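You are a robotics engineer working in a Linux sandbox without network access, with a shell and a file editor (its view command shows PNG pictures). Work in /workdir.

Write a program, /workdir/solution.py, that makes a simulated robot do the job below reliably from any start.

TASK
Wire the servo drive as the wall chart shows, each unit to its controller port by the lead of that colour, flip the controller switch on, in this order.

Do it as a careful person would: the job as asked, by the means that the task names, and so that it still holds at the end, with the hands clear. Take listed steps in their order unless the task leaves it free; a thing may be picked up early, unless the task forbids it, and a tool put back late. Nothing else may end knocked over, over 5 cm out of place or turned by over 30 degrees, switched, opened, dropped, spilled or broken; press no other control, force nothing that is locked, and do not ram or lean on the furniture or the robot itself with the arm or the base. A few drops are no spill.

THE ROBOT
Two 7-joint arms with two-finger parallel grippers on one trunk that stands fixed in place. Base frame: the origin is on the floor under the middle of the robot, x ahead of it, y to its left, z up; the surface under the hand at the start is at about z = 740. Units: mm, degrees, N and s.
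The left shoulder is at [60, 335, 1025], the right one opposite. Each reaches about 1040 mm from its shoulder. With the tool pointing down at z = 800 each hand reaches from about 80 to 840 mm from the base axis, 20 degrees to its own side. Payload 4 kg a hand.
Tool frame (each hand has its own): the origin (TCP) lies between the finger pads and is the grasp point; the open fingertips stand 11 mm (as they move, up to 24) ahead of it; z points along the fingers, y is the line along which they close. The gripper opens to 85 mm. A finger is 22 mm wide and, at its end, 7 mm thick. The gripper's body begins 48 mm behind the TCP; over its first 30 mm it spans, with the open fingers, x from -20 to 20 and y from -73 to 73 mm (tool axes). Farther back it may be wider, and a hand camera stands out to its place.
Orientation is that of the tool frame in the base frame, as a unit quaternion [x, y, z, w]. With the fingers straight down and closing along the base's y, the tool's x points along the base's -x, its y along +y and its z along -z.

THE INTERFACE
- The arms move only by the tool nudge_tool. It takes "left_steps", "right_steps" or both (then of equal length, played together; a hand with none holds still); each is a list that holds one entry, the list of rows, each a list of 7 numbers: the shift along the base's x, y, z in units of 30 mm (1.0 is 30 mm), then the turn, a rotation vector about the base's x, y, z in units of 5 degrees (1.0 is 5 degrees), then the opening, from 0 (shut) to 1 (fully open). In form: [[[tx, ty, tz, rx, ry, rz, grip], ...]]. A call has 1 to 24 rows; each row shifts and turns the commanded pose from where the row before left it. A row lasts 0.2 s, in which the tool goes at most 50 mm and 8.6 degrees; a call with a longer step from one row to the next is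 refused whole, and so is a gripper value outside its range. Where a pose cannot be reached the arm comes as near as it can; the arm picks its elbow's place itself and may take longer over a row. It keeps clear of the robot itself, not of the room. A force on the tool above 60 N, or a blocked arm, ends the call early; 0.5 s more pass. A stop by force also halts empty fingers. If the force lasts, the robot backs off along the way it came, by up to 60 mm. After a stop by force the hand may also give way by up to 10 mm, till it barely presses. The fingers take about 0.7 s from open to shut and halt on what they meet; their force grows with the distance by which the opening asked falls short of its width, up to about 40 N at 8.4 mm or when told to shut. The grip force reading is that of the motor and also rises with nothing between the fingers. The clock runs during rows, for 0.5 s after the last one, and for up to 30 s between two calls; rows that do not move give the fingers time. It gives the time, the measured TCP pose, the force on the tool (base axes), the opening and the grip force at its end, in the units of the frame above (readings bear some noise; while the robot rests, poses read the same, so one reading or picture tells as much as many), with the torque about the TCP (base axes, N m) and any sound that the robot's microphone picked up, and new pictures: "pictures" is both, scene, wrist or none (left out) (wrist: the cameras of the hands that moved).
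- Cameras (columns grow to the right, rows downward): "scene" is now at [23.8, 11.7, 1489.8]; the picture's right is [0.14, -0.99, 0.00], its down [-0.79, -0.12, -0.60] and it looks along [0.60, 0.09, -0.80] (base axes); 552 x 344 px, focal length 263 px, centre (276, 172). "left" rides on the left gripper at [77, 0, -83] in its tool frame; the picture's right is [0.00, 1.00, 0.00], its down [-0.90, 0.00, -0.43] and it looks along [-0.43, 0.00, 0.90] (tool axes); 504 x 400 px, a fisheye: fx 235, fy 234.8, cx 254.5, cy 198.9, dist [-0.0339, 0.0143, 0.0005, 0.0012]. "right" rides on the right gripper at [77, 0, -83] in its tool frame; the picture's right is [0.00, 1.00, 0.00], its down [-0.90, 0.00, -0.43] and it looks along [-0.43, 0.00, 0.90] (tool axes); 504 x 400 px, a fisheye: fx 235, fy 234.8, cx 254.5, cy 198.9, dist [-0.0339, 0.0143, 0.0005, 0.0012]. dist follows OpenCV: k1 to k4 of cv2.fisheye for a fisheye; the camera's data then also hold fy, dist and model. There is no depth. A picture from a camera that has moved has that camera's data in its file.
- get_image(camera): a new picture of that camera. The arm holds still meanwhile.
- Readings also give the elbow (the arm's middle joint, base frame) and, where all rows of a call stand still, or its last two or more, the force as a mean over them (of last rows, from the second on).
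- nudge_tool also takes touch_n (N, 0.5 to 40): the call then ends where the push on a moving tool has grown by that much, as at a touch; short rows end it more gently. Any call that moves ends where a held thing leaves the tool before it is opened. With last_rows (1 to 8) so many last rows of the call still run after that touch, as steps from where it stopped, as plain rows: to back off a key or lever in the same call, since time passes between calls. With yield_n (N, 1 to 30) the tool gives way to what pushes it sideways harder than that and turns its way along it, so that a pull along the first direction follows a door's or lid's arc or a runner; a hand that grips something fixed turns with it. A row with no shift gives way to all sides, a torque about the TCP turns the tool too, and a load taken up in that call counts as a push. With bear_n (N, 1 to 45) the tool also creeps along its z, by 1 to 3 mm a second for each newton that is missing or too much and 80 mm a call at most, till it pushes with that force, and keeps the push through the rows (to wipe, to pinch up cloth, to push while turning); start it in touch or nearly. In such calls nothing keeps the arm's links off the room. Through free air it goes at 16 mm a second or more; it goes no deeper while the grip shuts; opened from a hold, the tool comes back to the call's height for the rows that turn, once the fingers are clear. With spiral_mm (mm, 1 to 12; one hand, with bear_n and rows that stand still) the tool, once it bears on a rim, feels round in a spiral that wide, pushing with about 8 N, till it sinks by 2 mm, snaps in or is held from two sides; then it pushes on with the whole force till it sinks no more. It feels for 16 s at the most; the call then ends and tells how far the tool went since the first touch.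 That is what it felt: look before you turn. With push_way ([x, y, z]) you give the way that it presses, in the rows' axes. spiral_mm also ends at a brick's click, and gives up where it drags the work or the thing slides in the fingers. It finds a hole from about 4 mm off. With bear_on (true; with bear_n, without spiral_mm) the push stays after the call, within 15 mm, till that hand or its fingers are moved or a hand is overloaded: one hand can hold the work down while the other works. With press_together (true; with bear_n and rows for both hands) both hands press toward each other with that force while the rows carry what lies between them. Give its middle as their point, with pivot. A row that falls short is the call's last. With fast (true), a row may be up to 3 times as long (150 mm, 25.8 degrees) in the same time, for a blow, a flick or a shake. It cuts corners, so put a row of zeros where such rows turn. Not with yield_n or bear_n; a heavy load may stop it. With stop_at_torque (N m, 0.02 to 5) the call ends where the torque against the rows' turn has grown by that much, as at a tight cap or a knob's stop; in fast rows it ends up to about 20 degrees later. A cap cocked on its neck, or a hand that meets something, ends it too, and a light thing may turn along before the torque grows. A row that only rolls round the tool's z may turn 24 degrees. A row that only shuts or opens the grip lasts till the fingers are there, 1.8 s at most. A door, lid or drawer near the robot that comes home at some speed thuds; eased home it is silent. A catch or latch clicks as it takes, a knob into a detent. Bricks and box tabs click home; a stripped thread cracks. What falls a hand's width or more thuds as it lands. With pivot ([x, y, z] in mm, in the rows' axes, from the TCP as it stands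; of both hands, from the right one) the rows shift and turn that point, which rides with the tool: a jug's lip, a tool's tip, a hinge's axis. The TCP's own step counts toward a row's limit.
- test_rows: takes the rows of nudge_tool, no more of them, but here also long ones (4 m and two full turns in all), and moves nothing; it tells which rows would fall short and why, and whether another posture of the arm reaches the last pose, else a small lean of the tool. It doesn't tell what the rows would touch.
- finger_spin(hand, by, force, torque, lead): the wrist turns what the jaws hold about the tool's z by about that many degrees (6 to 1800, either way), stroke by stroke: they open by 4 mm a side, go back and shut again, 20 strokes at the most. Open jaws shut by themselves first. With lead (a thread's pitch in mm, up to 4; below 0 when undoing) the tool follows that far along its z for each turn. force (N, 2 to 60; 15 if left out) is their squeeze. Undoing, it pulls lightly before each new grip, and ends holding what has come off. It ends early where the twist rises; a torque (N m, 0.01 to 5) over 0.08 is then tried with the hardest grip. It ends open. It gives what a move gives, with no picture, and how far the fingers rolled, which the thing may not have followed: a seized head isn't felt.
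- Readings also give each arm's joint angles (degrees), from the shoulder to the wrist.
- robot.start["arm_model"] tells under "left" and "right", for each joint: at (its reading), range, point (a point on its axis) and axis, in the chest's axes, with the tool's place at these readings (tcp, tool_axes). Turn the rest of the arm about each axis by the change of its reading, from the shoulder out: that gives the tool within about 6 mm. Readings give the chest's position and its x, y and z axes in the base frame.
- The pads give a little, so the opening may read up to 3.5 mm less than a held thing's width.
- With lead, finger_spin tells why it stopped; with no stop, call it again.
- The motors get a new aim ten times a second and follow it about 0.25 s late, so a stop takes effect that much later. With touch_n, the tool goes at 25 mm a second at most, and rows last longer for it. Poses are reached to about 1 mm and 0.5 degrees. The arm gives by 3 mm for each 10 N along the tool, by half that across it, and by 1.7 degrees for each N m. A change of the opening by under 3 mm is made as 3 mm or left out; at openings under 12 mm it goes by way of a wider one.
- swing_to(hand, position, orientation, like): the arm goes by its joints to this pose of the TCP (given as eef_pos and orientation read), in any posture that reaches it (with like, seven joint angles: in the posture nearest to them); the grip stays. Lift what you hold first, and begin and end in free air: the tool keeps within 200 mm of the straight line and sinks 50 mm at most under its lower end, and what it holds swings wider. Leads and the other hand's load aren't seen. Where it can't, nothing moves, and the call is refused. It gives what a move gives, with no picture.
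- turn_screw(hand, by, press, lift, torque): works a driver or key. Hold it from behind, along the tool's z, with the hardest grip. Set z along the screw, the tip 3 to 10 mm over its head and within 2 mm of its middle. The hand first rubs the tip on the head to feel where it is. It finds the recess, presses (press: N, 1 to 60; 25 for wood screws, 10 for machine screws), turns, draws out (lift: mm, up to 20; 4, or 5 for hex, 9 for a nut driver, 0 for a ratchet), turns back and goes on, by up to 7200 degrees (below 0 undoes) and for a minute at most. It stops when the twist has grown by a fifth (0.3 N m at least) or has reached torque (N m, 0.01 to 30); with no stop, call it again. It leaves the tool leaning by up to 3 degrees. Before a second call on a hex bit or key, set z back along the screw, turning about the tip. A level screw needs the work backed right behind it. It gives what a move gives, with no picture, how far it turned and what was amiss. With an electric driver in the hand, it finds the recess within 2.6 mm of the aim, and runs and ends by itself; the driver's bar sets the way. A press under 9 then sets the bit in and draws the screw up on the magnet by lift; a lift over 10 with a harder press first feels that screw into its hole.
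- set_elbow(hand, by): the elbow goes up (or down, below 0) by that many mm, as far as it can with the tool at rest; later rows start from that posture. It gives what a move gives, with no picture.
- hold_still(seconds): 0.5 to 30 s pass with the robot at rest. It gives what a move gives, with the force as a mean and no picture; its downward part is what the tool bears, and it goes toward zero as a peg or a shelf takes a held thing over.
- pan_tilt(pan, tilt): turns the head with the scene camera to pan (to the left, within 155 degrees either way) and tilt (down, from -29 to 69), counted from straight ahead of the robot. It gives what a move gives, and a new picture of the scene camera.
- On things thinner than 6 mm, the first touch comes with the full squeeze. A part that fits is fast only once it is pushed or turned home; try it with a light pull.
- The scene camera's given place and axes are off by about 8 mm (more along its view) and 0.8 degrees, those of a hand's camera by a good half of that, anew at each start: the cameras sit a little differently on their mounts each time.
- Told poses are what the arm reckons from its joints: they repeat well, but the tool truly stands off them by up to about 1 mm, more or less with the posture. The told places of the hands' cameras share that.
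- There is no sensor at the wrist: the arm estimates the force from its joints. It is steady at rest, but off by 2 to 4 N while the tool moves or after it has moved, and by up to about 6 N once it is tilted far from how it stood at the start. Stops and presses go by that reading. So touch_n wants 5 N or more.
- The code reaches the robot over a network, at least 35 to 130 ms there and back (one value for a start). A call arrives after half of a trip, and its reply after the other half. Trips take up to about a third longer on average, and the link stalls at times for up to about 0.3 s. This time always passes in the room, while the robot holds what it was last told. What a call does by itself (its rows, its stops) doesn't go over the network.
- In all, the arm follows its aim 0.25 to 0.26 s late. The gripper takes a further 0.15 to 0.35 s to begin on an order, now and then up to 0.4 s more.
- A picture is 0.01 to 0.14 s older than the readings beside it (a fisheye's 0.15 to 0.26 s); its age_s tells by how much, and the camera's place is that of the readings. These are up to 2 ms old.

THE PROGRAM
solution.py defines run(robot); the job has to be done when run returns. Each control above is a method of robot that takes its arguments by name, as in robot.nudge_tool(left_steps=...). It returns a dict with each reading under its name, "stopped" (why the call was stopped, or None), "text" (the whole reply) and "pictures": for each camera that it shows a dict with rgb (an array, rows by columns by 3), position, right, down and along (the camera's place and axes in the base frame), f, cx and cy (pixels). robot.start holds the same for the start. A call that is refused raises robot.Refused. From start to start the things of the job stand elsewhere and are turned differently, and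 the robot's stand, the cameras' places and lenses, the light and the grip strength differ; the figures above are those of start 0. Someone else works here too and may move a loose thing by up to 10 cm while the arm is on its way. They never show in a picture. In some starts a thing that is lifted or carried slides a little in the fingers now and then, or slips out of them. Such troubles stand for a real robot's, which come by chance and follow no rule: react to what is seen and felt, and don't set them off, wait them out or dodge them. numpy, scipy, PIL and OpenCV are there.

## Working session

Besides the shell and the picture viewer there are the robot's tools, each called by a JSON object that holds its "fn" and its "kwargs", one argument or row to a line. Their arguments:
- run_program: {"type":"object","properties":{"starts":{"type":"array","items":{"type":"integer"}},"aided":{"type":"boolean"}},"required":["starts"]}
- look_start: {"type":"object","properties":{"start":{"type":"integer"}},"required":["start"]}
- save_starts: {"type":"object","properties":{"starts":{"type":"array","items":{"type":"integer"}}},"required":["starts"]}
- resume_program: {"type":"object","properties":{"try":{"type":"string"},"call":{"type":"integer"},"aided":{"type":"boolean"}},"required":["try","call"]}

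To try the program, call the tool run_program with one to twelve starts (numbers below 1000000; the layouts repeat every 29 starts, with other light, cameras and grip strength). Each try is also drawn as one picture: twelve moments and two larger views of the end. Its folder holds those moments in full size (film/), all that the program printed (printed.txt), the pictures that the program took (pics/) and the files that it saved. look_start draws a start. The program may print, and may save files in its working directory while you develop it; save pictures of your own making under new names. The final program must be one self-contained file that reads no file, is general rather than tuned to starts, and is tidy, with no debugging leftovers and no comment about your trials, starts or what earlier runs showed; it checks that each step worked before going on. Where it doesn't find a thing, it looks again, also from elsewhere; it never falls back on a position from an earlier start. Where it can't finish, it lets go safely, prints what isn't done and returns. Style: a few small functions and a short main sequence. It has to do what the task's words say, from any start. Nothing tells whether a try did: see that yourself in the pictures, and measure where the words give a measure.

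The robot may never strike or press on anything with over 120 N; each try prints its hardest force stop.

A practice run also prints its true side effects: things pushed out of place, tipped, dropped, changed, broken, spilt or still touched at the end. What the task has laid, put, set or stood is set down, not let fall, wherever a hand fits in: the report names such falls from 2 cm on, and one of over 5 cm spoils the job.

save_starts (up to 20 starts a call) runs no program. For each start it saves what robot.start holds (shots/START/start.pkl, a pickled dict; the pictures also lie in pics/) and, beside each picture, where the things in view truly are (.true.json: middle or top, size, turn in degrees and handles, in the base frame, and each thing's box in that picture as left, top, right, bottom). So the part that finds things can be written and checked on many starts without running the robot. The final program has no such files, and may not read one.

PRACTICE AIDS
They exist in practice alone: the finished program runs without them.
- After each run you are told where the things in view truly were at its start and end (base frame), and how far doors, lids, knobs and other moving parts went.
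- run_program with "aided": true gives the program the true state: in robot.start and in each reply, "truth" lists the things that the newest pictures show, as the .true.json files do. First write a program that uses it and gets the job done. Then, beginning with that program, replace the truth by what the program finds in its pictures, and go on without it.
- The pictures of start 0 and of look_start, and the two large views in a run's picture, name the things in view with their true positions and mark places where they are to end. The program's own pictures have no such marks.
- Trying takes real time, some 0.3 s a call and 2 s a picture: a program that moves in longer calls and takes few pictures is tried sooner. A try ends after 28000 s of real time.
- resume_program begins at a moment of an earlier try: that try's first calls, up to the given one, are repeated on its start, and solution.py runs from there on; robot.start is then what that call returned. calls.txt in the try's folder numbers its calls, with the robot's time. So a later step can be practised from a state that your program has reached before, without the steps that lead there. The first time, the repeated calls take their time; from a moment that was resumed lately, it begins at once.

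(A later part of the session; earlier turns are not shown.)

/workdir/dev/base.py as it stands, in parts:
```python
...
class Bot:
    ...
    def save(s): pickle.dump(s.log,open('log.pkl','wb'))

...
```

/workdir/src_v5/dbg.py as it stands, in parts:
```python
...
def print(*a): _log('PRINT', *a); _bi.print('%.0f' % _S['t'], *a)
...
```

{"fn": "run_program", "kwargs": {
  "starts": [203,204,205,206,207,208,209,210,211,212,213,214],
  "aided": false
}}

```text
start 203: the program ran to its end; ended at 1654 s after 1240 calls; force stops 0; side effects: none; picture: runs/022_start203/film.png
truly, at the start (base frame, mm): black lead middle [460.0, -147.0, 745.0]; black plug middle [588.0, -84.0, 748.0], turned -86.0 degrees; black plug middle [597.0, -192.0, 748.0], turned -89.0 degrees; yellow lead middle [444.0, 310.0, 743.0]; yellow plug middle [587.0, 309.0, 748.0], turned -113.0 degrees; yellow plug middle [544.0, 208.0, 748.0], turned -113.0 degrees; blue lead middle [437.0, -3.0, 744.0]; blue plug middle [513.0, 112.0, 748.0], turned -55.0 degrees; blue plug middle [570.0, 16.0, 747.0], turned -59.0 degrees; green lead middle [493.0, -141.0, 743.0]; green plug middle [626.0, -134.0, 747.0], turned -111.0 degrees; green plug middle [587.0, -237.0, 747.0], turned -110.0 degrees; red lead middle [481.0, 16.0, 744.0]; red plug middle [606.0, 74.0, 747.0], turned -89.0 degrees; red plug middle [600.0, -39.0, 747.0], turned -84.0 degrees; controller switch middle [715.0, -40.0, 848.0], turned to 0.0 degrees (shut 0.0, open 90.0)
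truly, at the end (base frame, mm): black lead middle [549.0, 151.0, 759.0]; black plug middle [677.0, 220.0, 786.0], turned -90.0 degrees; black plug middle [677.0, 100.0, 786.0], turned -90.0 degrees; yellow lead middle [570.0, 208.0, 766.0]; yellow plug middle [677.0, 355.0, 786.0], turned -90.0 degrees; yellow plug middle [677.0, 60.0, 786.0], turned -90.0 degrees; blue lead middle [573.0, -117.0, 765.0]; blue plug middle [668.0, 20.0, 786.0], turned -90.0 degrees; blue plug middle [668.0, -165.0, 786.0], turned -90.0 degrees; green lead middle [564.0, -155.0, 758.0]; green plug middle [667.0, -20.0, 785.0], turned -90.0 degrees; green plug middle [667.0, -270.0, 786.0], turned -90.0 degrees; red lead middle [572.0, -195.0, 763.0]; red plug middle [667.0, -60.0, 785.0], turned -90.0 degrees; red plug middle [667.0, -352.0, 785.0], turned -90.0 degrees; controller switch middle [715.0, -40.0, 848.0], turned to 89.9 degrees (shut 0.0, open 90.0)
truly, parts that move: controller switch turns from 0 (shut) to 90 (open) degrees: 0 at the start, 0 to 90 on the way, 89.9 at the end
Making room: the fingers met something on their way down.
Making room: the fingers met something on their way down.
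Making room: the blue plug has no room round it.

start 204: the program ran to its end; ended at 1439 s after 1143 calls; force stops 0; side effects: none; picture: runs/022_start204/film.png
truly, at the start (base frame, mm): black lead middle [489.0, -58.0, 743.0]; black plug middle [613.0, 15.0, 748.0], turned -82.0 degrees; black plug middle [628.0, -94.0, 748.0], turned -82.0 degrees; yellow lead middle [396.0, 514.0, 743.0]; yellow plug middle [537.0, 485.0, 748.0], turned -124.0 degrees; yellow plug middle [475.0, 394.0, 748.0], turned -124.0 degrees; blue lead middle [404.0, 177.0, 744.0]; blue plug middle [531.0, 235.0, 747.0], turned -82.0 degrees; blue plug middle [525.0, 125.0, 747.0], turned -91.0 degrees; green lead middle [410.0, -243.0, 743.0]; green plug middle [500.0, -144.0, 747.0], turned -66.0 degrees; green plug middle [544.0, -244.0, 747.0], turned -66.0 degrees; red lead middle [449.0, 112.0, 743.0]; red plug middle [573.0, 164.0, 747.0], turned -91.0 degrees; red plug middle [571.0, 54.0, 747.0], turned -91.0 degrees; controller switch middle [715.0, 60.0, 848.0], turned to 0.0 degrees (shut 0.0, open 90.0)
truly, at the end (base frame, mm): black lead middle [550.0, 247.0, 759.0]; black plug middle [677.0, 320.0, 786.0], turned -90.0 degrees; black plug middle [677.0, 200.0, 786.0], turned -90.0 degrees; yellow lead middle [570.0, 308.0, 766.0]; yellow plug middle [677.0, 455.0, 786.0], turned -90.0 degrees; yellow plug middle [677.0, 160.0, 786.0], turned -90.0 degrees; blue lead middle [551.0, 27.0, 762.0]; blue plug middle [668.0, 120.0, 786.0], turned -90.0 degrees; blue plug middle [668.0, -65.0, 786.0], turned -90.0 degrees; green lead middle [567.0, -63.0, 763.0]; green plug middle [667.0, 80.0, 786.0], turned -90.0 degrees; green plug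 middle [667.0, -170.0, 785.0], turned -90.0 degrees; red lead middle [571.0, -94.0, 766.0]; red plug middle [667.0, 40.0, 786.0], turned -90.0 degrees; red plug middle [667.0, -252.0, 785.0], turned -90.0 degrees; controller switch middle [715.0, 60.0, 848.0], turned to 90.0 degrees (shut 0.0, open 90.0)
truly, parts that move: controller switch turns from 0 (shut) to 90 (open) degrees: 0 at the start, 0 to 90 on the way, 90 at the end
Looking again: the red lead was not found.
Making room: the red plug has no room round it.
Making room: the blue plug has no room round it.
Making room: the blue plug has no room round it.

start 205: the program ran to its end; ended at 1502 s after 1154 calls; force stops 0; side effects: none; picture: runs/022_start205/film.png
truly, at the start (base frame, mm): black lead middle [424.0, -171.0, 743.0]; black plug middle [566.0, -151.0, 748.0], turned -105.0 degrees; black plug middle [538.0, -258.0, 748.0], turned -105.0 degrees; yellow lead middle [360.0, 341.0, 743.0]; yellow plug middle [502.0, 326.0, 748.0], turned -119.0 degrees; yellow plug middle [450.0, 229.0, 748.0], turned -119.0 degrees; blue lead middle [331.0, -11.0, 743.0]; blue plug middle [450.0, 55.0, 747.0], turned -84.0 degrees; blue plug middle [459.0, -53.0, 748.0], turned -88.0 degrees; green lead middle [448.0, -338.0, 743.0]; green plug middle [581.0, -329.0, 747.0], turned -111.0 degrees; green plug middle [543.0, -432.0, 747.0], turned -111.0 degrees; red lead middle [427.0, -32.0, 743.0]; red plug middle [547.0, 27.0, 747.0], turned -88.0 degrees; red plug middle [551.0, -83.0, 747.0], turned -88.0 degrees; controller switch middle [665.0, -90.0, 848.0], turned to 0.0 degrees (shut 0.0, open 90.0)
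truly, at the end (base frame, mm): black lead middle [499.0, 105.0, 759.0]; black plug middle [627.0, 170.0, 786.0], turned -90.0 degrees; black plug middle [627.0, 50.0, 786.0], turned -90.0 degrees; yellow lead middle [519.0, 158.0, 767.0]; yellow plug middle [627.0, 305.0, 786.0], turned -90.0 degrees; yellow plug middle [627.0, 10.0, 786.0], turned -90.0 degrees; blue lead middle [502.0, -118.0, 761.0]; blue plug middle [618.0, -30.0, 786.0], turned -90.0 degrees; blue plug middle [618.0, -215.0, 785.0], turned -90.0 degrees; green lead middle [517.0, -212.0, 764.0]; green plug middle [617.0, -70.0, 786.0], turned -90.0 degrees; green plug middle [617.0, -320.0, 785.0], turned -90.0 degrees; red lead middle [521.0, -244.0, 766.0]; red plug middle [617.0, -110.0, 786.0], turned -90.0 degrees; red plug middle [617.0, -402.0, 785.0], turned -90.0 degrees; controller switch middle [665.0, -90.0, 848.0], turned to 90.0 degrees (shut 0.0, open 90.0)
truly, parts that move: controller switch turns from 0 (shut) to 90 (open) degrees: 0 at the start, 0 to 90 on the way, 90 at the end
Making room: the fingers met something on their way down.
Making room: the green plug has no room round it.
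Making room: the blue plug has no room round it.

start 206: the program ran to its end; ended at 3241 s after 2618 calls; force stops 0; side effects: none; picture: runs/022_start206/film.png
truly, at the start (base frame, mm): black lead middle [419.0, -264.0, 743.0]; black plug middle [536.0, -182.0, 748.0], turned -78.0 degrees; black plug middle [561.0, -289.0, 748.0], turned -77.0 degrees; yellow lead middle [394.0, 171.0, 743.0]; yellow plug middle [526.0, 228.0, 748.0], turned -89.0 degrees; yellow plug middle [527.0, 118.0, 748.0], turned -89.0 degrees; blue lead middle [360.0, -8.0, 743.0]; blue plug middle [483.0, 48.0, 747.0], turned -89.0 degrees; blue plug middle [484.0, -62.0, 747.0], turned -89.0 degrees; green lead middle [361.0, -413.0, 743.0]; green plug middle [468.0, -332.0, 747.0], turned -77.0 degrees; green plug middle [493.0, -439.0, 747.0], turned -77.0 degrees; red lead middle [399.0, -176.0, 744.0]; red plug middle [521.0, -124.0, 747.0], turned -90.0 degrees; red plug middle [521.0, -234.0, 747.0], turned -90.0 degrees; controller switch middle [665.0, -140.0, 848.0], turned to 0.0 degrees (shut 0.0, open 90.0)
truly, at the end (base frame, mm): black lead middle [564.0, -21.0, 781.0]; black plug middle [627.0, 0.0, 786.0], turned 91.0 degrees; black plug middle [627.0, 120.0, 786.0], turned 90.0 degrees; yellow lead middle [522.0, 108.0, 760.0]; yellow plug middle [627.0, 255.0, 786.0], turned -90.0 degrees; yellow plug middle [627.0, -40.0, 786.0], turned -90.0 degrees; blue lead middle [518.0, -130.0, 780.0]; blue plug middle [618.0, -80.0, 786.0], turned -90.0 degrees; blue plug middle [618.0, -265.0, 786.0], turned -90.0 degrees; green lead middle [515.0, -249.0, 756.0]; green plug middle [617.0, -120.0, 786.0], turned -90.0 degrees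; green plug middle [616.0, -370.0, 785.0], turned -90.0 degrees; red lead middle [580.0, -256.0, 784.0]; red plug middle [613.0, -129.0, 754.0], turned 139.0 degrees; red plug middle [616.0, -451.0, 786.0], turned 86.0 degrees; controller switch middle [665.0, -140.0, 848.0], turned to 0.0 degrees (shut 0.0, open 90.0)
truly, parts that move: controller switch turns from 0 (shut) to 90 (open) degrees: 0 at the start, 0 to 0 on the way, 0 at the end
Making room: the black plug has no room round it.
Making room: the red plug has no room round it.
Making room: the blue plug has no room round it.
Looking again: the black plug is no longer where it was.
Making room: the black plug is not clear to see.
Making room: the black plug has no room round it.
Making room: the black plug has no room round it.
Making room: the black plug is not clear to see.
Making room: the black plug has no room round it.
Making room: the black plug has no room round it.
Making room: the black plug has no room round it.
Looking again: the black cord cannot be taken.
Looking again: the black plug was held back or lost on the way.
Making room: the fingers met something on their way down.
Looking again: the black cord cannot be taken.
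Looking again: the black plug was held back or lost on the way.
Looking again: the black plug was held back or lost on the way.
Looking again: the black plug was held back or lost on the way.
Looking again: the black plug was held back or lost on the way.
Making room: the red plug has no room round it.
Looking again: the red cord cannot be taken.
Making room: the red plug has no room round it.
Looking again: the red cord cannot be taken.
Making room: the red plug has no room round it.
Looking again: the red cord cannot be taken.
Making room: the red plug has no room round it.
Looking again: the red cord cannot be taken.
Making room: the red plug has no room round it.
Looking again: the red cord cannot be taken.
Making room: the red plug has no room round it.
Looking again: the red cord cannot be taken.
Making room: the red plug has no room round it.
Looking again: the red cord cannot be taken.
Making room: the red plug has no room round it.
Looking again: the red cord cannot be taken.
Not done: not all leads could be wired. Leads not wired: red. The switch is not on.

start 207: the program ran to its end; ended at 1666 s after 1311 calls; force stops 0; side effects: none; picture: runs/022_start207/film.png
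truly, at the start (base frame, mm): black lead middle [451.0, -160.0, 743.0]; black plug middle [566.0, -75.0, 748.0], turned -76.0 degrees; black plug middle [592.0, -182.0, 748.0], turned -76.0 degrees; yellow lead middle [403.0, 301.0, 743.0]; yellow plug middle [521.0, 382.0, 748.0], turned -78.0 degrees; yellow plug middle [544.0, 275.0, 748.0], turned -78.0 degrees; blue lead middle [396.0, 150.0, 744.0]; blue plug middle [532.0, 147.0, 748.0], turned -116.0 degrees; blue plug middle [485.0, 47.0, 747.0], turned -115.0 degrees; green lead middle [344.0, -176.0, 738.0]; green plug middle [476.0, -156.0, 748.0], turned -105.0 degrees; green plug middle [446.0, -262.0, 747.0], turned -105.0 degrees; red lead middle [500.0, 116.0, 743.0]; red plug middle [633.0, 101.0, 747.0], turned -121.0 degrees; red plug middle [577.0, 7.0, 747.0], turned -121.0 degrees; controller switch middle [715.0, -40.0, 848.0], turned to 0.0 degrees (shut 0.0, open 90.0)
truly, at the end (base frame, mm): black lead middle [550.0, 149.0, 760.0]; black plug middle [677.0, 220.0, 786.0], turned -90.0 degrees; black plug middle [677.0, 100.0, 786.0], turned -90.0 degrees; yellow lead middle [569.0, 208.0, 767.0]; yellow plug middle [677.0, 355.0, 786.0], turned -90.0 degrees; yellow plug middle [677.0, 60.0, 786.0], turned -90.0 degrees; blue lead middle [562.0, -70.0, 777.0]; blue plug middle [668.0, -165.0, 786.0], turned -90.0 degrees; blue plug middle [668.0, 20.0, 786.0], turned -90.0 degrees; green lead middle [569.0, -165.0, 763.0]; green plug middle [667.0, -20.0, 785.0], turned -90.0 degrees; green plug middle [667.0, -270.0, 785.0], turned -90.0 degrees; red lead middle [570.0, -200.0, 764.0]; red plug middle [667.0, -60.0, 786.0], turned -90.0 degrees; red plug middle [667.0, -351.0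, 785.0], turned -91.0 degrees; controller switch middle [715.0, -40.0, 848.0], turned to 90.0 degrees (shut 0.0, open 90.0)
truly, parts that move: controller switch turns from 0 (shut) to 90 (open) degrees: 0 at the start, 0 to 90 on the way, 90 at the end
Making room: the black plug has no room round it.
Making room: no hand can carry the blue plug all the way.
Looking again: the fingers met something on their way down.
Making room: the blue plug has no room round it.
Making room: the blue plug has no room round it.

start 208: the program ran to its end; ended at 1647 s after 1324 calls; force stops 0; side effects: none; picture: runs/022_start208/film.png
truly, at the start (base frame, mm): black lead middle [413.0, -192.0, 743.0]; black plug middle [544.0, -135.0, 748.0], turned -89.0 degrees; black plug middle [546.0, -246.0, 748.0], turned -89.0 degrees; yellow lead middle [347.0, 188.0, 743.0]; yellow plug middle [482.0, 238.0, 748.0], turned -92.0 degrees; yellow plug middle [478.0, 128.0, 748.0], turned -92.0 degrees; blue lead middle [395.0, 56.0, 744.0]; blue plug middle [532.0, 83.0, 747.0], turned -103.0 degrees; blue plug middle [500.0, -27.0, 747.0], turned -101.0 degrees; green lead middle [394.0, -335.0, 743.0]; green plug middle [524.0, -300.0, 747.0], turned -99.0 degrees; green plug middle [506.0, -408.0, 747.0], turned -99.0 degrees; red lead middle [403.0, -45.0, 743.0]; red plug middle [517.0, 30.0, 747.0], turned -82.0 degrees; red plug middle [530.0, -79.0, 747.0], turned -83.0 degrees; controller switch middle [665.0, -90.0, 848.0], turned to 0.0 degrees (shut 0.0, open 90.0)
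truly, at the end (base frame, mm): black lead middle [499.0, 104.0, 760.0]; black plug middle [627.0, 170.0, 786.0], turned -90.0 degrees; black plug middle [627.0, 50.0, 786.0], turned -90.0 degrees; yellow lead middle [520.0, 158.0, 767.0]; yellow plug middle [627.0, 305.0, 786.0], turned -90.0 degrees; yellow plug middle [627.0, 10.0, 786.0], turned -90.0 degrees; blue lead middle [510.0, -142.0, 763.0]; blue plug middle [618.0, -30.0, 786.0], turned -90.0 degrees; blue plug middle [619.0, -215.0, 786.0], turned -90.0 degrees; green lead middle [512.0, -194.0, 760.0]; green plug middle [617.0, -70.0, 786.0], turned -90.0 degrees; green plug middle [617.0, -320.0, 786.0], turned -90.0 degrees; red lead middle [544.0, -267.0, 771.0]; red plug middle [617.0, -110.0, 786.0], turned -90.0 degrees; red plug middle [617.0, -402.0, 786.0], turned -90.0 degrees; controller switch middle [665.0, -90.0, 848.0], turned to 90.0 degrees (shut 0.0, open 90.0)
truly, parts that move: controller switch turns from 0 (shut) to 90 (open) degrees: 0 at the start, 0 to 90 on the way, 90 at the end
Making room: the red plug has no room round it.
Looking again: the blue plug did not go in.
Looking again: the blue plug did not go in.

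start 209: the program ran to its end; ended at 1265 s after 998 calls; force stops 0; side effects: none; picture: runs/022_start209/film.png
truly, at the start (base frame, mm): black lead middle [436.0, -142.0, 744.0]; black plug middle [561.0, -76.0, 748.0], turned -90.0 degrees; black plug middle [574.0, -185.0, 748.0], turned -88.0 degrees; yellow lead middle [338.0, 393.0, 743.0]; yellow plug middle [481.0, 398.0, 748.0], turned -111.0 degrees; yellow plug middle [442.0, 295.0, 748.0], turned -111.0 degrees; blue lead middle [432.0, 134.0, 744.0]; blue plug middle [568.0, 126.0, 747.0], turned -118.0 degrees; blue plug middle [516.0, 28.0, 747.0], turned -115.0 degrees; green lead middle [415.0, -148.0, 746.0]; green plug middle [551.0, -142.0, 747.0], turned -105.0 degrees; green plug middle [506.0, -243.0, 747.0], turned -112.0 degrees; red lead middle [405.0, 47.0, 743.0]; red plug middle [535.0, 79.0, 747.0], turned -105.0 degrees; red plug middle [514.0, -29.0, 747.0], turned -101.0 degrees; controller switch middle [665.0, -40.0, 848.0], turned to 0.0 degrees (shut 0.0, open 90.0)
truly, at the end (base frame, mm): black lead middle [499.0, 150.0, 759.0]; black plug middle [627.0, 220.0, 786.0], turned -90.0 degrees; black plug middle [627.0, 100.0, 786.0], turned -90.0 degrees; yellow lead middle [520.0, 208.0, 766.0]; yellow plug middle [627.0, 355.0, 786.0], turned -90.0 degrees; yellow plug middle [627.0, 60.0, 786.0], turned -90.0 degrees; blue lead middle [502.0, -72.0, 762.0]; blue plug middle [618.0, 20.0, 786.0], turned -90.0 degrees; blue plug middle [618.0, -165.0, 786.0], turned -90.0 degrees; green lead middle [511.0, -145.0, 760.0]; green plug middle [617.0, -20.0, 786.0], turned -90.0 degrees; green plug middle [617.0, -270.0, 785.0], turned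 -90.0 degrees; red lead middle [520.0, -205.0, 765.0]; red plug middle [617.0, -60.0, 786.0], turned -90.0 degrees; red plug middle [617.0, -352.0, 786.0], turned -90.0 degrees; controller switch middle [665.0, -40.0, 848.0], turned to 89.8 degrees (shut 0.0, open 90.0)
truly, parts that move: controller switch turns from 0 (shut) to 90 (open) degrees: 0 at the start, 0 to 89.8 on the way, 89.8 at the end
Making room: the red plug has no room round it.

start 210: the program ran to its end; ended at 1527 s after 1222 calls; force stops 0; side effects: none; picture: runs/022_start210/film.png
truly, at the start (base frame, mm): black lead middle [478.0, -129.0, 745.0]; black plug middle [613.0, -79.0, 748.0], turned -95.0 degrees; black plug middle [603.0, -188.0, 748.0], turned -95.0 degrees; yellow lead middle [445.0, 301.0, 743.0]; yellow plug middle [558.0, 389.0, 748.0], turned -75.0 degrees; yellow plug middle [587.0, 282.0, 748.0], turned -75.0 degrees; blue lead middle [471.0, 18.0, 744.0]; blue plug middle [553.0, 123.0, 747.0], turned -57.0 degrees; blue plug middle [605.0, 34.0, 747.0], turned -64.0 degrees; green lead middle [404.0, -244.0, 743.0]; green plug middle [522.0, -180.0, 747.0], turned -86.0 degrees; green plug middle [530.0, -290.0, 747.0], turned -86.0 degrees; red lead middle [505.0, -78.0, 743.0]; red plug middle [629.0, -25.0, 747.0], turned -87.0 degrees; red plug middle [627.0, -133.0, 747.0], turned -91.0 degrees; controller switch middle [715.0, -40.0, 848.0], turned to 0.0 degrees (shut 0.0, open 90.0)
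truly, at the end (base frame, mm): black lead middle [552.0, 144.0, 760.0]; black plug middle [677.0, 220.0, 786.0], turned -90.0 degrees; black plug middle [677.0, 100.0, 786.0], turned -90.0 degrees; yellow lead middle [570.0, 208.0, 766.0]; yellow plug middle [677.0, 355.0, 786.0], turned -90.0 degrees; yellow plug middle [677.0, 60.0, 786.0], turned -90.0 degrees; blue lead middle [551.0, -73.0, 761.0]; blue plug middle [668.0, 20.0, 786.0], turned -90.0 degrees; blue plug middle [668.0, -165.0, 786.0], turned -90.0 degrees; green lead middle [561.0, -145.0, 759.0]; green plug middle [667.0, -20.0, 786.0], turned -90.0 degrees; green plug middle [667.0, -270.0, 786.0], turned -90.0 degrees; red lead middle [619.0, -208.0, 767.0]; red plug middle [667.0, -352.0, 785.0], turned -90.0 degrees; red plug middle [667.0, -60.0, 786.0], turned -90.0 degrees; controller switch middle [715.0, -40.0, 848.0], turned to 90.0 degrees (shut 0.0, open 90.0)
truly, parts that move: controller switch turns from 0 (shut) to 90 (open) degrees: 0 at the start, 0 to 90 on the way, 90 at the end
Making room: the fingers did not close on the black plug alone.
Making room: the red plug has no room round it.
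Making room: the green plug has no room round it.

start 211: the program ran to its end; ended at 1713 s after 1337 calls; force stops 0; side effects: none; picture: runs/022_start211/film.png
truly, at the start (base frame, mm): black lead middle [392.0, -129.0, 744.0]; black plug middle [526.0, -77.0, 748.0], turned -92.0 degrees; black plug middle [523.0, -187.0, 748.0], turned -95.0 degrees; yellow lead middle [400.0, 251.0, 744.0]; yellow plug middle [488.0, 365.0, 748.0], turned -60.0 degrees; yellow plug middle [542.0, 269.0, 748.0], turned -61.0 degrees; blue lead middle [415.0, 133.0, 745.0]; blue plug middle [552.0, 119.0, 747.0], turned -120.0 degrees; blue plug middle [490.0, 17.0, 747.0], turned -121.0 degrees; green lead middle [449.0, -162.0, 743.0]; green plug middle [583.0, -148.0, 747.0], turned -108.0 degrees; green plug middle [546.0, -252.0, 747.0], turned -106.0 degrees; red lead middle [411.0, 19.0, 743.0]; red plug middle [536.0, 71.0, 747.0], turned -95.0 degrees; red plug middle [530.0, -39.0, 747.0], turned -93.0 degrees; controller switch middle [665.0, -40.0, 848.0], turned to 0.0 degrees (shut 0.0, open 90.0)
truly, at the end (base frame, mm): black lead middle [504.0, 141.0, 771.0]; black plug middle [627.0, 100.0, 786.0], turned -89.0 degrees; black plug middle [627.0, 220.0, 786.0], turned 76.0 degrees; yellow lead middle [520.0, 204.0, 772.0]; yellow plug middle [627.0, 355.0, 786.0], turned -90.0 degrees; yellow plug middle [627.0, 60.0, 786.0], turned -90.0 degrees; blue lead middle [502.0, -71.0, 761.0]; blue plug middle [618.0, 20.0, 786.0], turned -90.0 degrees; blue plug middle [618.0, -165.0, 786.0], turned -90.0 degrees; green lead middle [512.0, -142.0, 764.0]; green plug middle [617.0, -20.0, 786.0], turned -90.0 degrees; green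 plug middle [617.0, -270.0, 785.0], turned -90.0 degrees; red lead middle [520.0, -205.0, 764.0]; red plug middle [617.0, -60.0, 785.0], turned -92.0 degrees; red plug middle [617.0, -352.0, 786.0], turned -90.0 degrees; controller switch middle [665.0, -40.0, 848.0], turned to 90.0 degrees (shut 0.0, open 90.0)
truly, parts that move: controller switch turns from 0 (shut) to 90 (open) degrees: 0 at the start, 0 to 90 on the way, 90 at the end
Making room: the red plug has no room round it.
Making room: the blue plug has no room round it.
Making room: the blue plug has no room round it.
Making room: the blue plug has no room round it.
Looking again: the blue plug did not go in.
Looking again: the black plug did not go in.

start 212: the program ran to its end; ended at 1637 s after 1319 calls; force stops 0; side effects: none; picture: runs/022_start212/film.png
truly, at the start (base frame, mm): black lead middle [469.0, -92.0, 744.0]; black plug middle [574.0, -2.0, 748.0], turned -78.0 degrees; black plug middle [618.0, -112.0, 748.0], turned -78.0 degrees; yellow lead middle [470.0, 398.0, 743.0]; yellow plug middle [546.0, 520.0, 748.0], turned -55.0 degrees; yellow plug middle [610.0, 431.0, 748.0], turned -55.0 degrees; blue lead middle [381.0, 206.0, 743.0]; blue plug middle [504.0, 266.0, 747.0], turned -87.0 degrees; blue plug middle [506.0, 156.0, 747.0], turned -87.0 degrees; green lead middle [476.0, -93.0, 744.0]; green plug middle [605.0, -56.0, 747.0], turned -94.0 degrees; green plug middle [590.0, -164.0, 747.0], turned -97.0 degrees; red lead middle [479.0, 152.0, 743.0]; red plug middle [608.0, 191.0, 747.0], turned -97.0 degrees; red plug middle [593.0, 82.0, 747.0], turned -97.0 degrees; controller switch middle [715.0, 60.0, 848.0], turned to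 0.0 degrees (shut 0.0, open 90.0)
truly, at the end (base frame, mm): black lead middle [552.0, 240.0, 759.0]; black plug middle [677.0, 320.0, 786.0], turned -90.0 degrees; black plug middle [677.0, 200.0, 786.0], turned -90.0 degrees; yellow lead middle [570.0, 307.0, 766.0]; yellow plug middle [677.0, 455.0, 786.0], turned -90.0 degrees; yellow plug middle [677.0, 160.0, 786.0], turned -90.0 degrees; blue lead middle [577.0, 78.0, 771.0]; blue plug middle [668.0, 120.0, 786.0], turned -90.0 degrees; blue plug middle [668.0, -65.0, 785.0], turned -90.0 degrees; green lead middle [590.0, -30.0, 763.0]; green plug middle [667.0, -170.0, 785.0], turned -90.0 degrees; green plug middle [667.0, 80.0, 786.0], turned -90.0 degrees; red lead middle [572.0, -102.0, 760.0]; red plug middle [667.0, 40.0, 785.0], turned -90.0 degrees; red plug middle [667.0, -252.0, 786.0], turned -90.0 degrees; controller switch middle [715.0, 60.0, 848.0], turned to 89.7 degrees (shut 0.0, open 90.0)
truly, parts that move: controller switch turns from 0 (shut) to 90 (open) degrees: 0 at the start, 0 to 89.8 on the way, 89.7 at the end
Making room: the black plug has no room round it.
Making room: the black plug has no room round it.
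Making room: the black plug has no room round it.
Making room: the black plug has no room round it.
Making room: the blue plug has no room round it.
Making room: the black plug is not clear to see.
Making room: the black plug has no room round it.

start 213: the program ran to its end; ended at 1294 s after 1045 calls; force stops 0; side effects: none; picture: runs/022_start213/film.png
truly, at the start (base frame, mm): black lead middle [391.0, -95.0, 743.0]; black plug middle [493.0, 6.0, 748.0], turned -68.0 degrees; black plug middle [535.0, -95.0, 748.0], turned -68.0 degrees; yellow lead middle [440.0, 278.0, 743.0]; yellow plug middle [566.0, 347.0, 748.0], turned -84.0 degrees; yellow plug middle [577.0, 237.0, 748.0], turned -84.0 degrees; blue lead middle [349.0, 148.0, 744.0]; blue plug middle [479.0, 112.0, 748.0], turned -131.0 degrees; blue plug middle [410.0, 26.0, 747.0], turned -129.0 degrees; green lead middle [356.0, -270.0, 743.0]; green plug middle [440.0, -166.0, 747.0], turned -63.0 degrees; green plug middle [490.0, -264.0, 747.0], turned -63.0 degrees; red lead middle [424.0, 110.0, 743.0]; red plug middle [544.0, 170.0, 747.0], turned -88.0 degrees; red plug middle [548.0, 60.0, 747.0], turned -88.0 degrees; controller switch middle [665.0, -40.0, 848.0], turned to 0.0 degrees (shut 0.0, open 90.0)
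truly, at the end (base frame, mm): black lead middle [498.0, 155.0, 760.0]; black plug middle [627.0, 220.0, 786.0], turned -90.0 degrees; black plug middle [627.0, 100.0, 786.0], turned -90.0 degrees; yellow lead middle [519.0, 208.0, 767.0]; yellow plug middle [627.0, 355.0, 786.0], turned -90.0 degrees; yellow plug middle [627.0, 60.0, 786.0], turned -90.0 degrees; blue lead middle [526.0, -84.0, 769.0]; blue plug middle [618.0, -165.0, 786.0], turned -90.0 degrees; blue plug middle [618.0, 20.0, 786.0], turned -89.0 degrees; green lead middle [511.0, -145.0, 759.0]; green plug middle [616.0, -20.0, 785.0], turned -90.0 degrees; green plug middle [617.0, -270.0, 786.0], turned -90.0 degrees; red lead middle [520.0, -205.0, 763.0]; red plug middle [617.0, -60.0, 786.0], turned -90.0 degrees; red plug middle [617.0, -352.0, 785.0], turned -90.0 degrees; controller switch middle [665.0, -40.0, 848.0], turned to 90.0 degrees (shut 0.0, open 90.0)
truly, parts that move: controller switch turns from 0 (shut) to 90 (open) degrees: 0 at the start, 0 to 90 on the way, 90 at the end
Looking again: the black plug was held back or lost on the way.
Making room: the blue plug has no room round it.

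start 214: the program ran to its end; ended at 1617 s after 1279 calls; force stops 0; side effects: none; picture: runs/022_start214/film.png
truly, at the start (base frame, mm): black lead middle [447.0, -89.0, 743.0]; black plug middle [577.0, -31.0, 748.0], turned -92.0 degrees; black plug middle [582.0, -141.0, 748.0], turned -89.0 degrees; yellow lead middle [494.0, 449.0, 743.0]; yellow plug middle [628.0, 501.0, 748.0], turned -92.0 degrees; yellow plug middle [625.0, 391.0, 748.0], turned -92.0 degrees; blue lead middle [396.0, 95.0, 743.0]; blue plug middle [497.0, 186.0, 747.0], turned -71.0 degrees; blue plug middle [530.0, 81.0, 747.0], turned -73.0 degrees; green lead middle [414.0, -108.0, 744.0]; green plug middle [547.0, -89.0, 747.0], turned -107.0 degrees; green plug middle [516.0, -195.0, 747.0], turned -106.0 degrees; red lead middle [481.0, 85.0, 743.0]; red plug middle [610.0, 126.0, 747.0], turned -97.0 degrees; red plug middle [597.0, 17.0, 747.0], turned -97.0 degrees; controller switch middle [715.0, 10.0, 848.0], turned to 0.0 degrees (shut 0.0, open 90.0)
truly, at the end (base frame, mm): black lead middle [550.0, 197.0, 759.0]; black plug middle [677.0, 270.0, 786.0], turned -90.0 degrees; black plug middle [677.0, 150.0, 786.0], turned -90.0 degrees; yellow lead middle [570.0, 257.0, 766.0]; yellow plug middle [677.0, 405.0, 786.0], turned -90.0 degrees; yellow plug middle [677.0, 110.0, 786.0], turned -90.0 degrees; blue lead middle [553.0, -27.0, 761.0]; blue plug middle [668.0, 70.0, 785.0], turned -90.0 degrees; blue plug middle [668.0, -115.0, 785.0], turned -90.0 degrees; green lead middle [562.0, -99.0, 759.0]; green plug middle [667.0, 30.0, 785.0], turned -90.0 degrees; green plug middle [666.0, -220.0, 785.0], turned -90.0 degrees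; red lead middle [570.0, -152.0, 765.0]; red plug middle [667.0, -10.0, 786.0], turned -90.0 degrees; red plug middle [667.0, -302.0, 786.0], turned -90.0 degrees; controller switch middle [715.0, 10.0, 848.0], turned to 90.0 degrees (shut 0.0, open 90.0)
truly, parts that move: controller switch turns from 0 (shut) to 90 (open) degrees: 0 at the start, 0 to 90 on the way, 90 at the end
Making room: the fingers met something on their way down.
Looking again: the fingers met something on their way down.
Making room: the red plug has no room round it.
Making room: the blue plug has no room round it.
```

View /workdir/runs/022_start206/film.png

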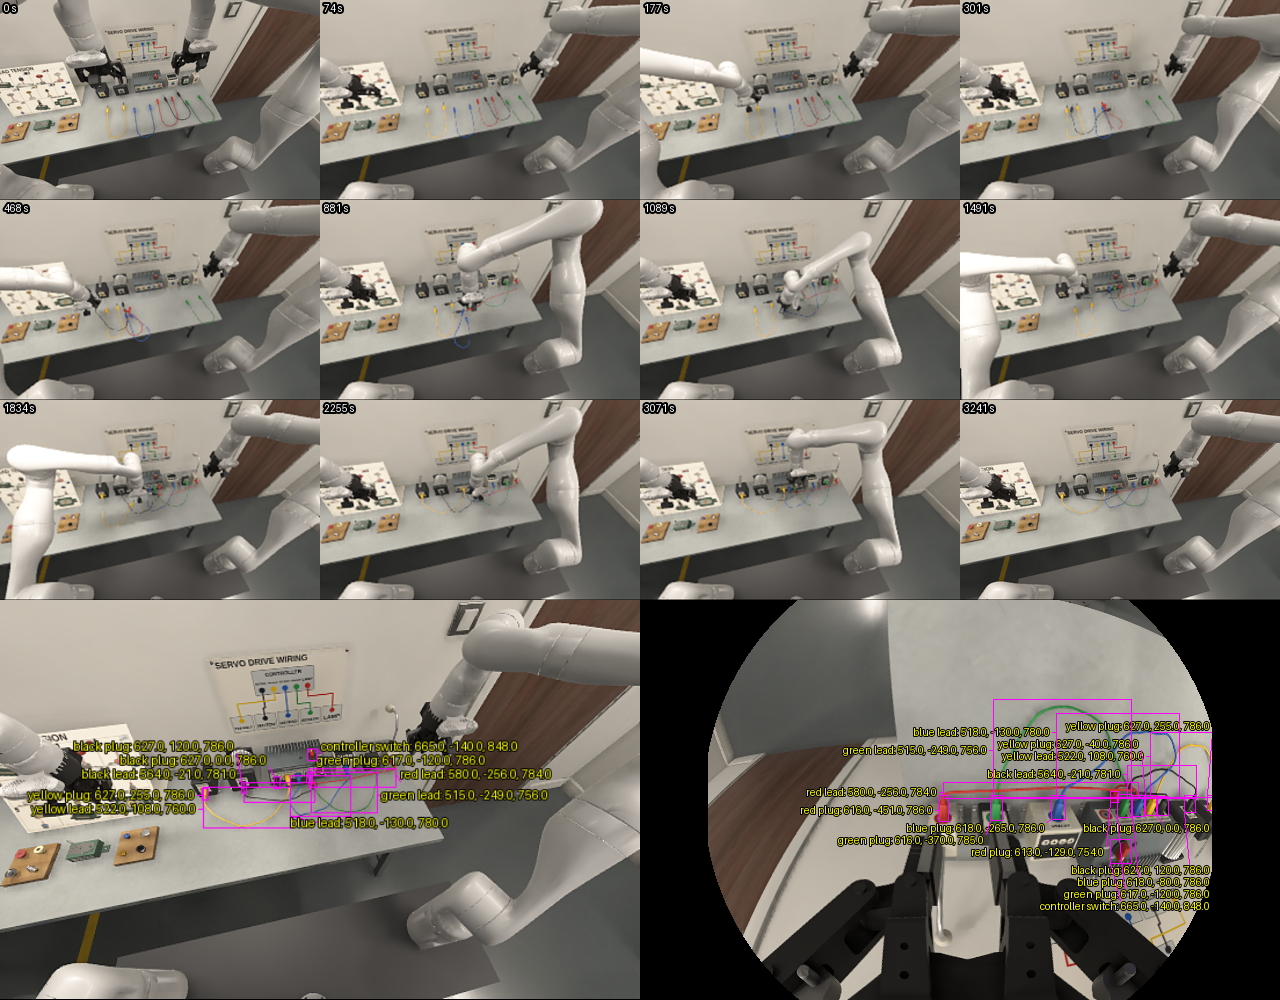

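```bash
cd /workdir && md5sum solution.py && ls runs/022_start206 runs/022_start206/film && ls runs/022_start206/pics | wc -l && head -5 runs/022_start206/calls.txt && cat src/dbg.py && cat lg
```

```text
9d9d91fa09688d65efa531782451b720  solution.py
runs/022_start206:
calls.txt
film
film.png
pics
printed.txt
solution.py

runs/022_start206/film:
00_0s.png
01_74s.png
02_177s.png
03_301s.png
04_468s.png
05_881s.png
06_1089s.png
07_1491s.png
08_1834s.png
09_2255s.png
10_3071s.png
11_3241s.png
1232
1 11.6 s swing_to
2 22.1 s swing_to
3 22.3 s test_rows
4 23.9 s nudge_tool
5 24.1 s get_image


# ================================================================ debug shim
import time as _time, functools as _ft, builtins as _bi
np.set_printoptions(precision=1, suppress=True, linewidth=220)
_LOG = open('log.txt', 'w'); _S = {'n': 0, 't': 0, 'depth': 0, 'truth': None}
def _log(*a): _bi.print('%4d %6.1f' % (_S['n'], _S['t']), ' ' * _S['depth'], *a, file=_LOG, flush=True)
def print(*a): _log('PRINT', *a); _bi.print('%.0f' % _S['t'], *a)
def _fmt(v):
    if isinstance(v, Plug): return f'{v.colour}{v.centre} yaw {v.yaw:.0f} pitch {v.pitch:.1f}'
    if isinstance(v, Hand): return v.name
    if isinstance(v, (Bench, Scan, View)): return ''
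    if isinstance(v, np.ndarray) and v.size > 12: return 'way%s..%s' % (v[0], v[-1])
    if callable(v): return v.__name__
    if isinstance(v, np.ndarray): return str(v.ravel()) if v.size != 9 else 'yaw%.0f' % np.degrees(np.arctan2(-v[0, 1], v[1, 1]))
    if isinstance(v, (list, tuple)): return '(' + ' '.join(filter(None, map(_fmt, v))) + ')'
    return '%.1f' % v if isinstance(v, float) else str(v)
def _wrap(owner, name, pre=True, args=True):
    f = getattr(owner, name) if owner else globals()[name]
    @_ft.wraps(f)
    def g(*a, **k):
        A = _fmt(a) if args else ''
        if pre: _log('>', name, A)
        _S['depth'] += 1
        try: r = f(*a, **k)
        except Trouble as e:
            _S['depth'] -= 1; _log('!', name, e); raise
        _S['depth'] -= 1
        if r is not None and not isinstance(r, Scan): _log('<', name, '' if pre else A, _fmt(r))
        return r
    setattr(owner, name, g) if owner else globals().__setitem__(name, g)
class _Robot:
    def __init__(s, r): s.r, s.start, s.Refused = r, r.start, r.Refused
    def __getattr__(s, name):
        def call(**k):
            _S['n'] += 1
            try: o = getattr(s.r, name)(**k)
            except s.Refused as e: _log('REFUSED', name, str(e)[:200]); raise
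            _S['t'] = o.get('t', _S['t']); _S['truth'] = o.get('truth', _S['truth'])
            if name == 'nudge_tool':
                h = 'left' if 'left_steps' in k else 'right'
                extra = [l[:140] for l in o['text'].split('\n') if l and not l.startswith(('t:', 'left_', 'right_', 'chest', 'head', 'left joints', 'right joints'))]
                R = Rotation.from_quat(o[h + '_orientation']).as_matrix()
                _log('.', h[0], o[h + '_eef_pos'], 'lean %.1f' % np.degrees(np.arcsin(-R[2, 0])), 'F', o[h + '_wrist_force'], 'gap', o[h + '_finger_gap'], 'q', ','.join('%.0f' % q for q in o[h + '_joint angles']), *extra)
            if name == 'swing_to': _log('SWING', k['hand'], np.array(o[k['hand'] + '_joint angles']), o['stopped'])
            if name == 'test_rows' and 'every row' not in o['text']: _log('. test', o['text'][:150].replace('\n', ' '))
            return o
        return call
_fs = Bench.find_sockets
def _find_sockets(s):
    _fs(s)
    for h in s.hands: _log('MOUNT', h.name, h.mount.round(3).tolist(), 'SOCKETS', h.sockets[0, 0, [0, 2]], h.sockets[..., 1].ravel())
Bench.find_sockets = _find_sockets
for _n in ('lay', 'plug_in', 'fish', 'put_back', 'descend_and_grip', 'insert', 'turn_knob', 'check_seats'): _wrap(None, _n)
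for _n in ('plug_grasp', 'find_knob', 'still_seated', 'aim', 'finger_offset', 'push_home'): _wrap(None, _n, pre=False)
_wrap(Bench, 'inspect')
_sv = Bench.survey
def _survey(s):
    if s.scan is None:
        n = _S['n']; _sv(s)
        _log('SURVEY', n, _S['n'], ' | '.join(c + ' ' + ' '.join('%.0f,%.0f,%.0f/%.0f' % (p.centre[0] - s.face, p.centre[1] - s.sockets[:2, 1, 1].mean(), p.centre[2] - TABLE, p.yaw) for p in s.loose_plugs(c)) for c in COLOURS if not all(s.seats[c])))
    return s.scan
Bench.survey = _survey
_run = run
def run(robot):
    try: _run(_Robot(robot))
    except Exception:
        import traceback; _log(traceback.format_exc()); raise
#!/bin/sh
# lg RUN [from to]: log without motion lines
grep -v '^ *[0-9]* *[0-9.]* *\. [lr] ' runs/$1/log.txt | grep -v 'finger_offset\|\. test\|> inspect\|descend_and_grip\|PRINT' | awk -v a=${2:-0} -v b=${3:-99999} '$2>=a && $2<=b' | sed 's/  */ /g' | cut -c1-${W:-210}
```

```bash
cd /workdir && ls runs/022_start206/pics | head -6 && python3 - <<'E'
from PIL import Image, ImageDraw
import glob
fs=sorted(glob.glob('runs/022_start206/film/*.png'))
ims=[Image.open(f).convert('RGB') for f in fs]
print(ims[0].size)
W,H=ims[0].size
out=Image.new('RGB',(3*560,4*330))
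for i,(f,im) in enumerate(zip(fs,ims)):
    c=im.crop((int(W*.25),int(H*.36),int(W*.72),int(H*.80))).resize((560,330),Image.LANCZOS)
    ImageDraw.Draw(c).text((4,4),f.split('/')[-1],fill=(255,0,0))
    out.paste(c,((i%3)*560,(i//3)*330))
out.save('tmp/f206.png')
E
cat runs/022_start206/printed.txt | head -50; ls tmp/*.py
```

```text
000_left.json
000_left.png
000_right.json
000_right.png
000_scene.json
000_scene.png
(640, 400)
Making room: the black plug has no room round it.
Making room: the red plug has no room round it.
Making room: the blue plug has no room round it.
Looking again: the black plug is no longer where it was.
Making room: the black plug is not clear to see.
Making room: the black plug has no room round it.
Making room: the black plug has no room round it.
Making room: the black plug is not clear to see.
Making room: the black plug has no room round it.
Making room: the black plug has no room round it.
Making room: the black plug has no room round it.
Looking again: the black cord cannot be taken.
Looking again: the black plug was held back or lost on the way.
Making room: the fingers met something on their way down.
Looking again: the black cord cannot be taken.
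Looking again: the black plug was held back or lost on the way.
Looking again: the black plug was held back or lost on the way.
Looking again: the black plug was held back or lost on the way.
Looking again: the black plug was held back or lost on the way.
Making room: the red plug has no room round it.
Looking again: the red cord cannot be taken.
Making room: the red plug has no room round it.
Looking again: the red cord cannot be taken.
Making room: the red plug has no room round it.
Looking again: the red cord cannot be taken.
Making room: the red plug has no room round it.
Looking again: the red cord cannot be taken.
Making room: the red plug has no room round it.
Looking again: the red cord cannot be taken.
Making room: the red plug has no room round it.
Looking again: the red cord cannot be taken.
Making room: the red plug has no room round it.
Looking again: the red cord cannot be taken.
Making room: the red plug has no room round it.
Looking again: the red cord cannot be taken.
Not done: not all leads could be wired. Leads not wired: red. The switch is not on.
tmp/adj_t.py
tmp/adj_u.py
tmp/blk.py
tmp/c1.py
tmp/ds.py
tmp/ev.py
tmp/ev2.py
tmp/ev3.py
tmp/ev4.py
tmp/ev5.py
tmp/f1.py
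tmp/f2.py
tmp/fishes.py
tmp/h0.py
tmp/h1.py
tmp/h2.py
tmp/h3.py
tmp/ins.py
tmp/k1.py
tmp/k2.py
tmp/lay.py
tmp/mock.py
tmp/mont.py
tmp/r1.py
tmp/r2.py
tmp/r3.py
tmp/ring_t.py
tmp/rp.py
tmp/s1.py
tmp/s2.py
tmp/solution_final_a.py
tmp/stat.py
tmp/t1.py
tmp/t2.py
tmp/t3.py
tmp/t4.py
tmp/tre.py
tmp/up.py
tmp/x_unf.py
```

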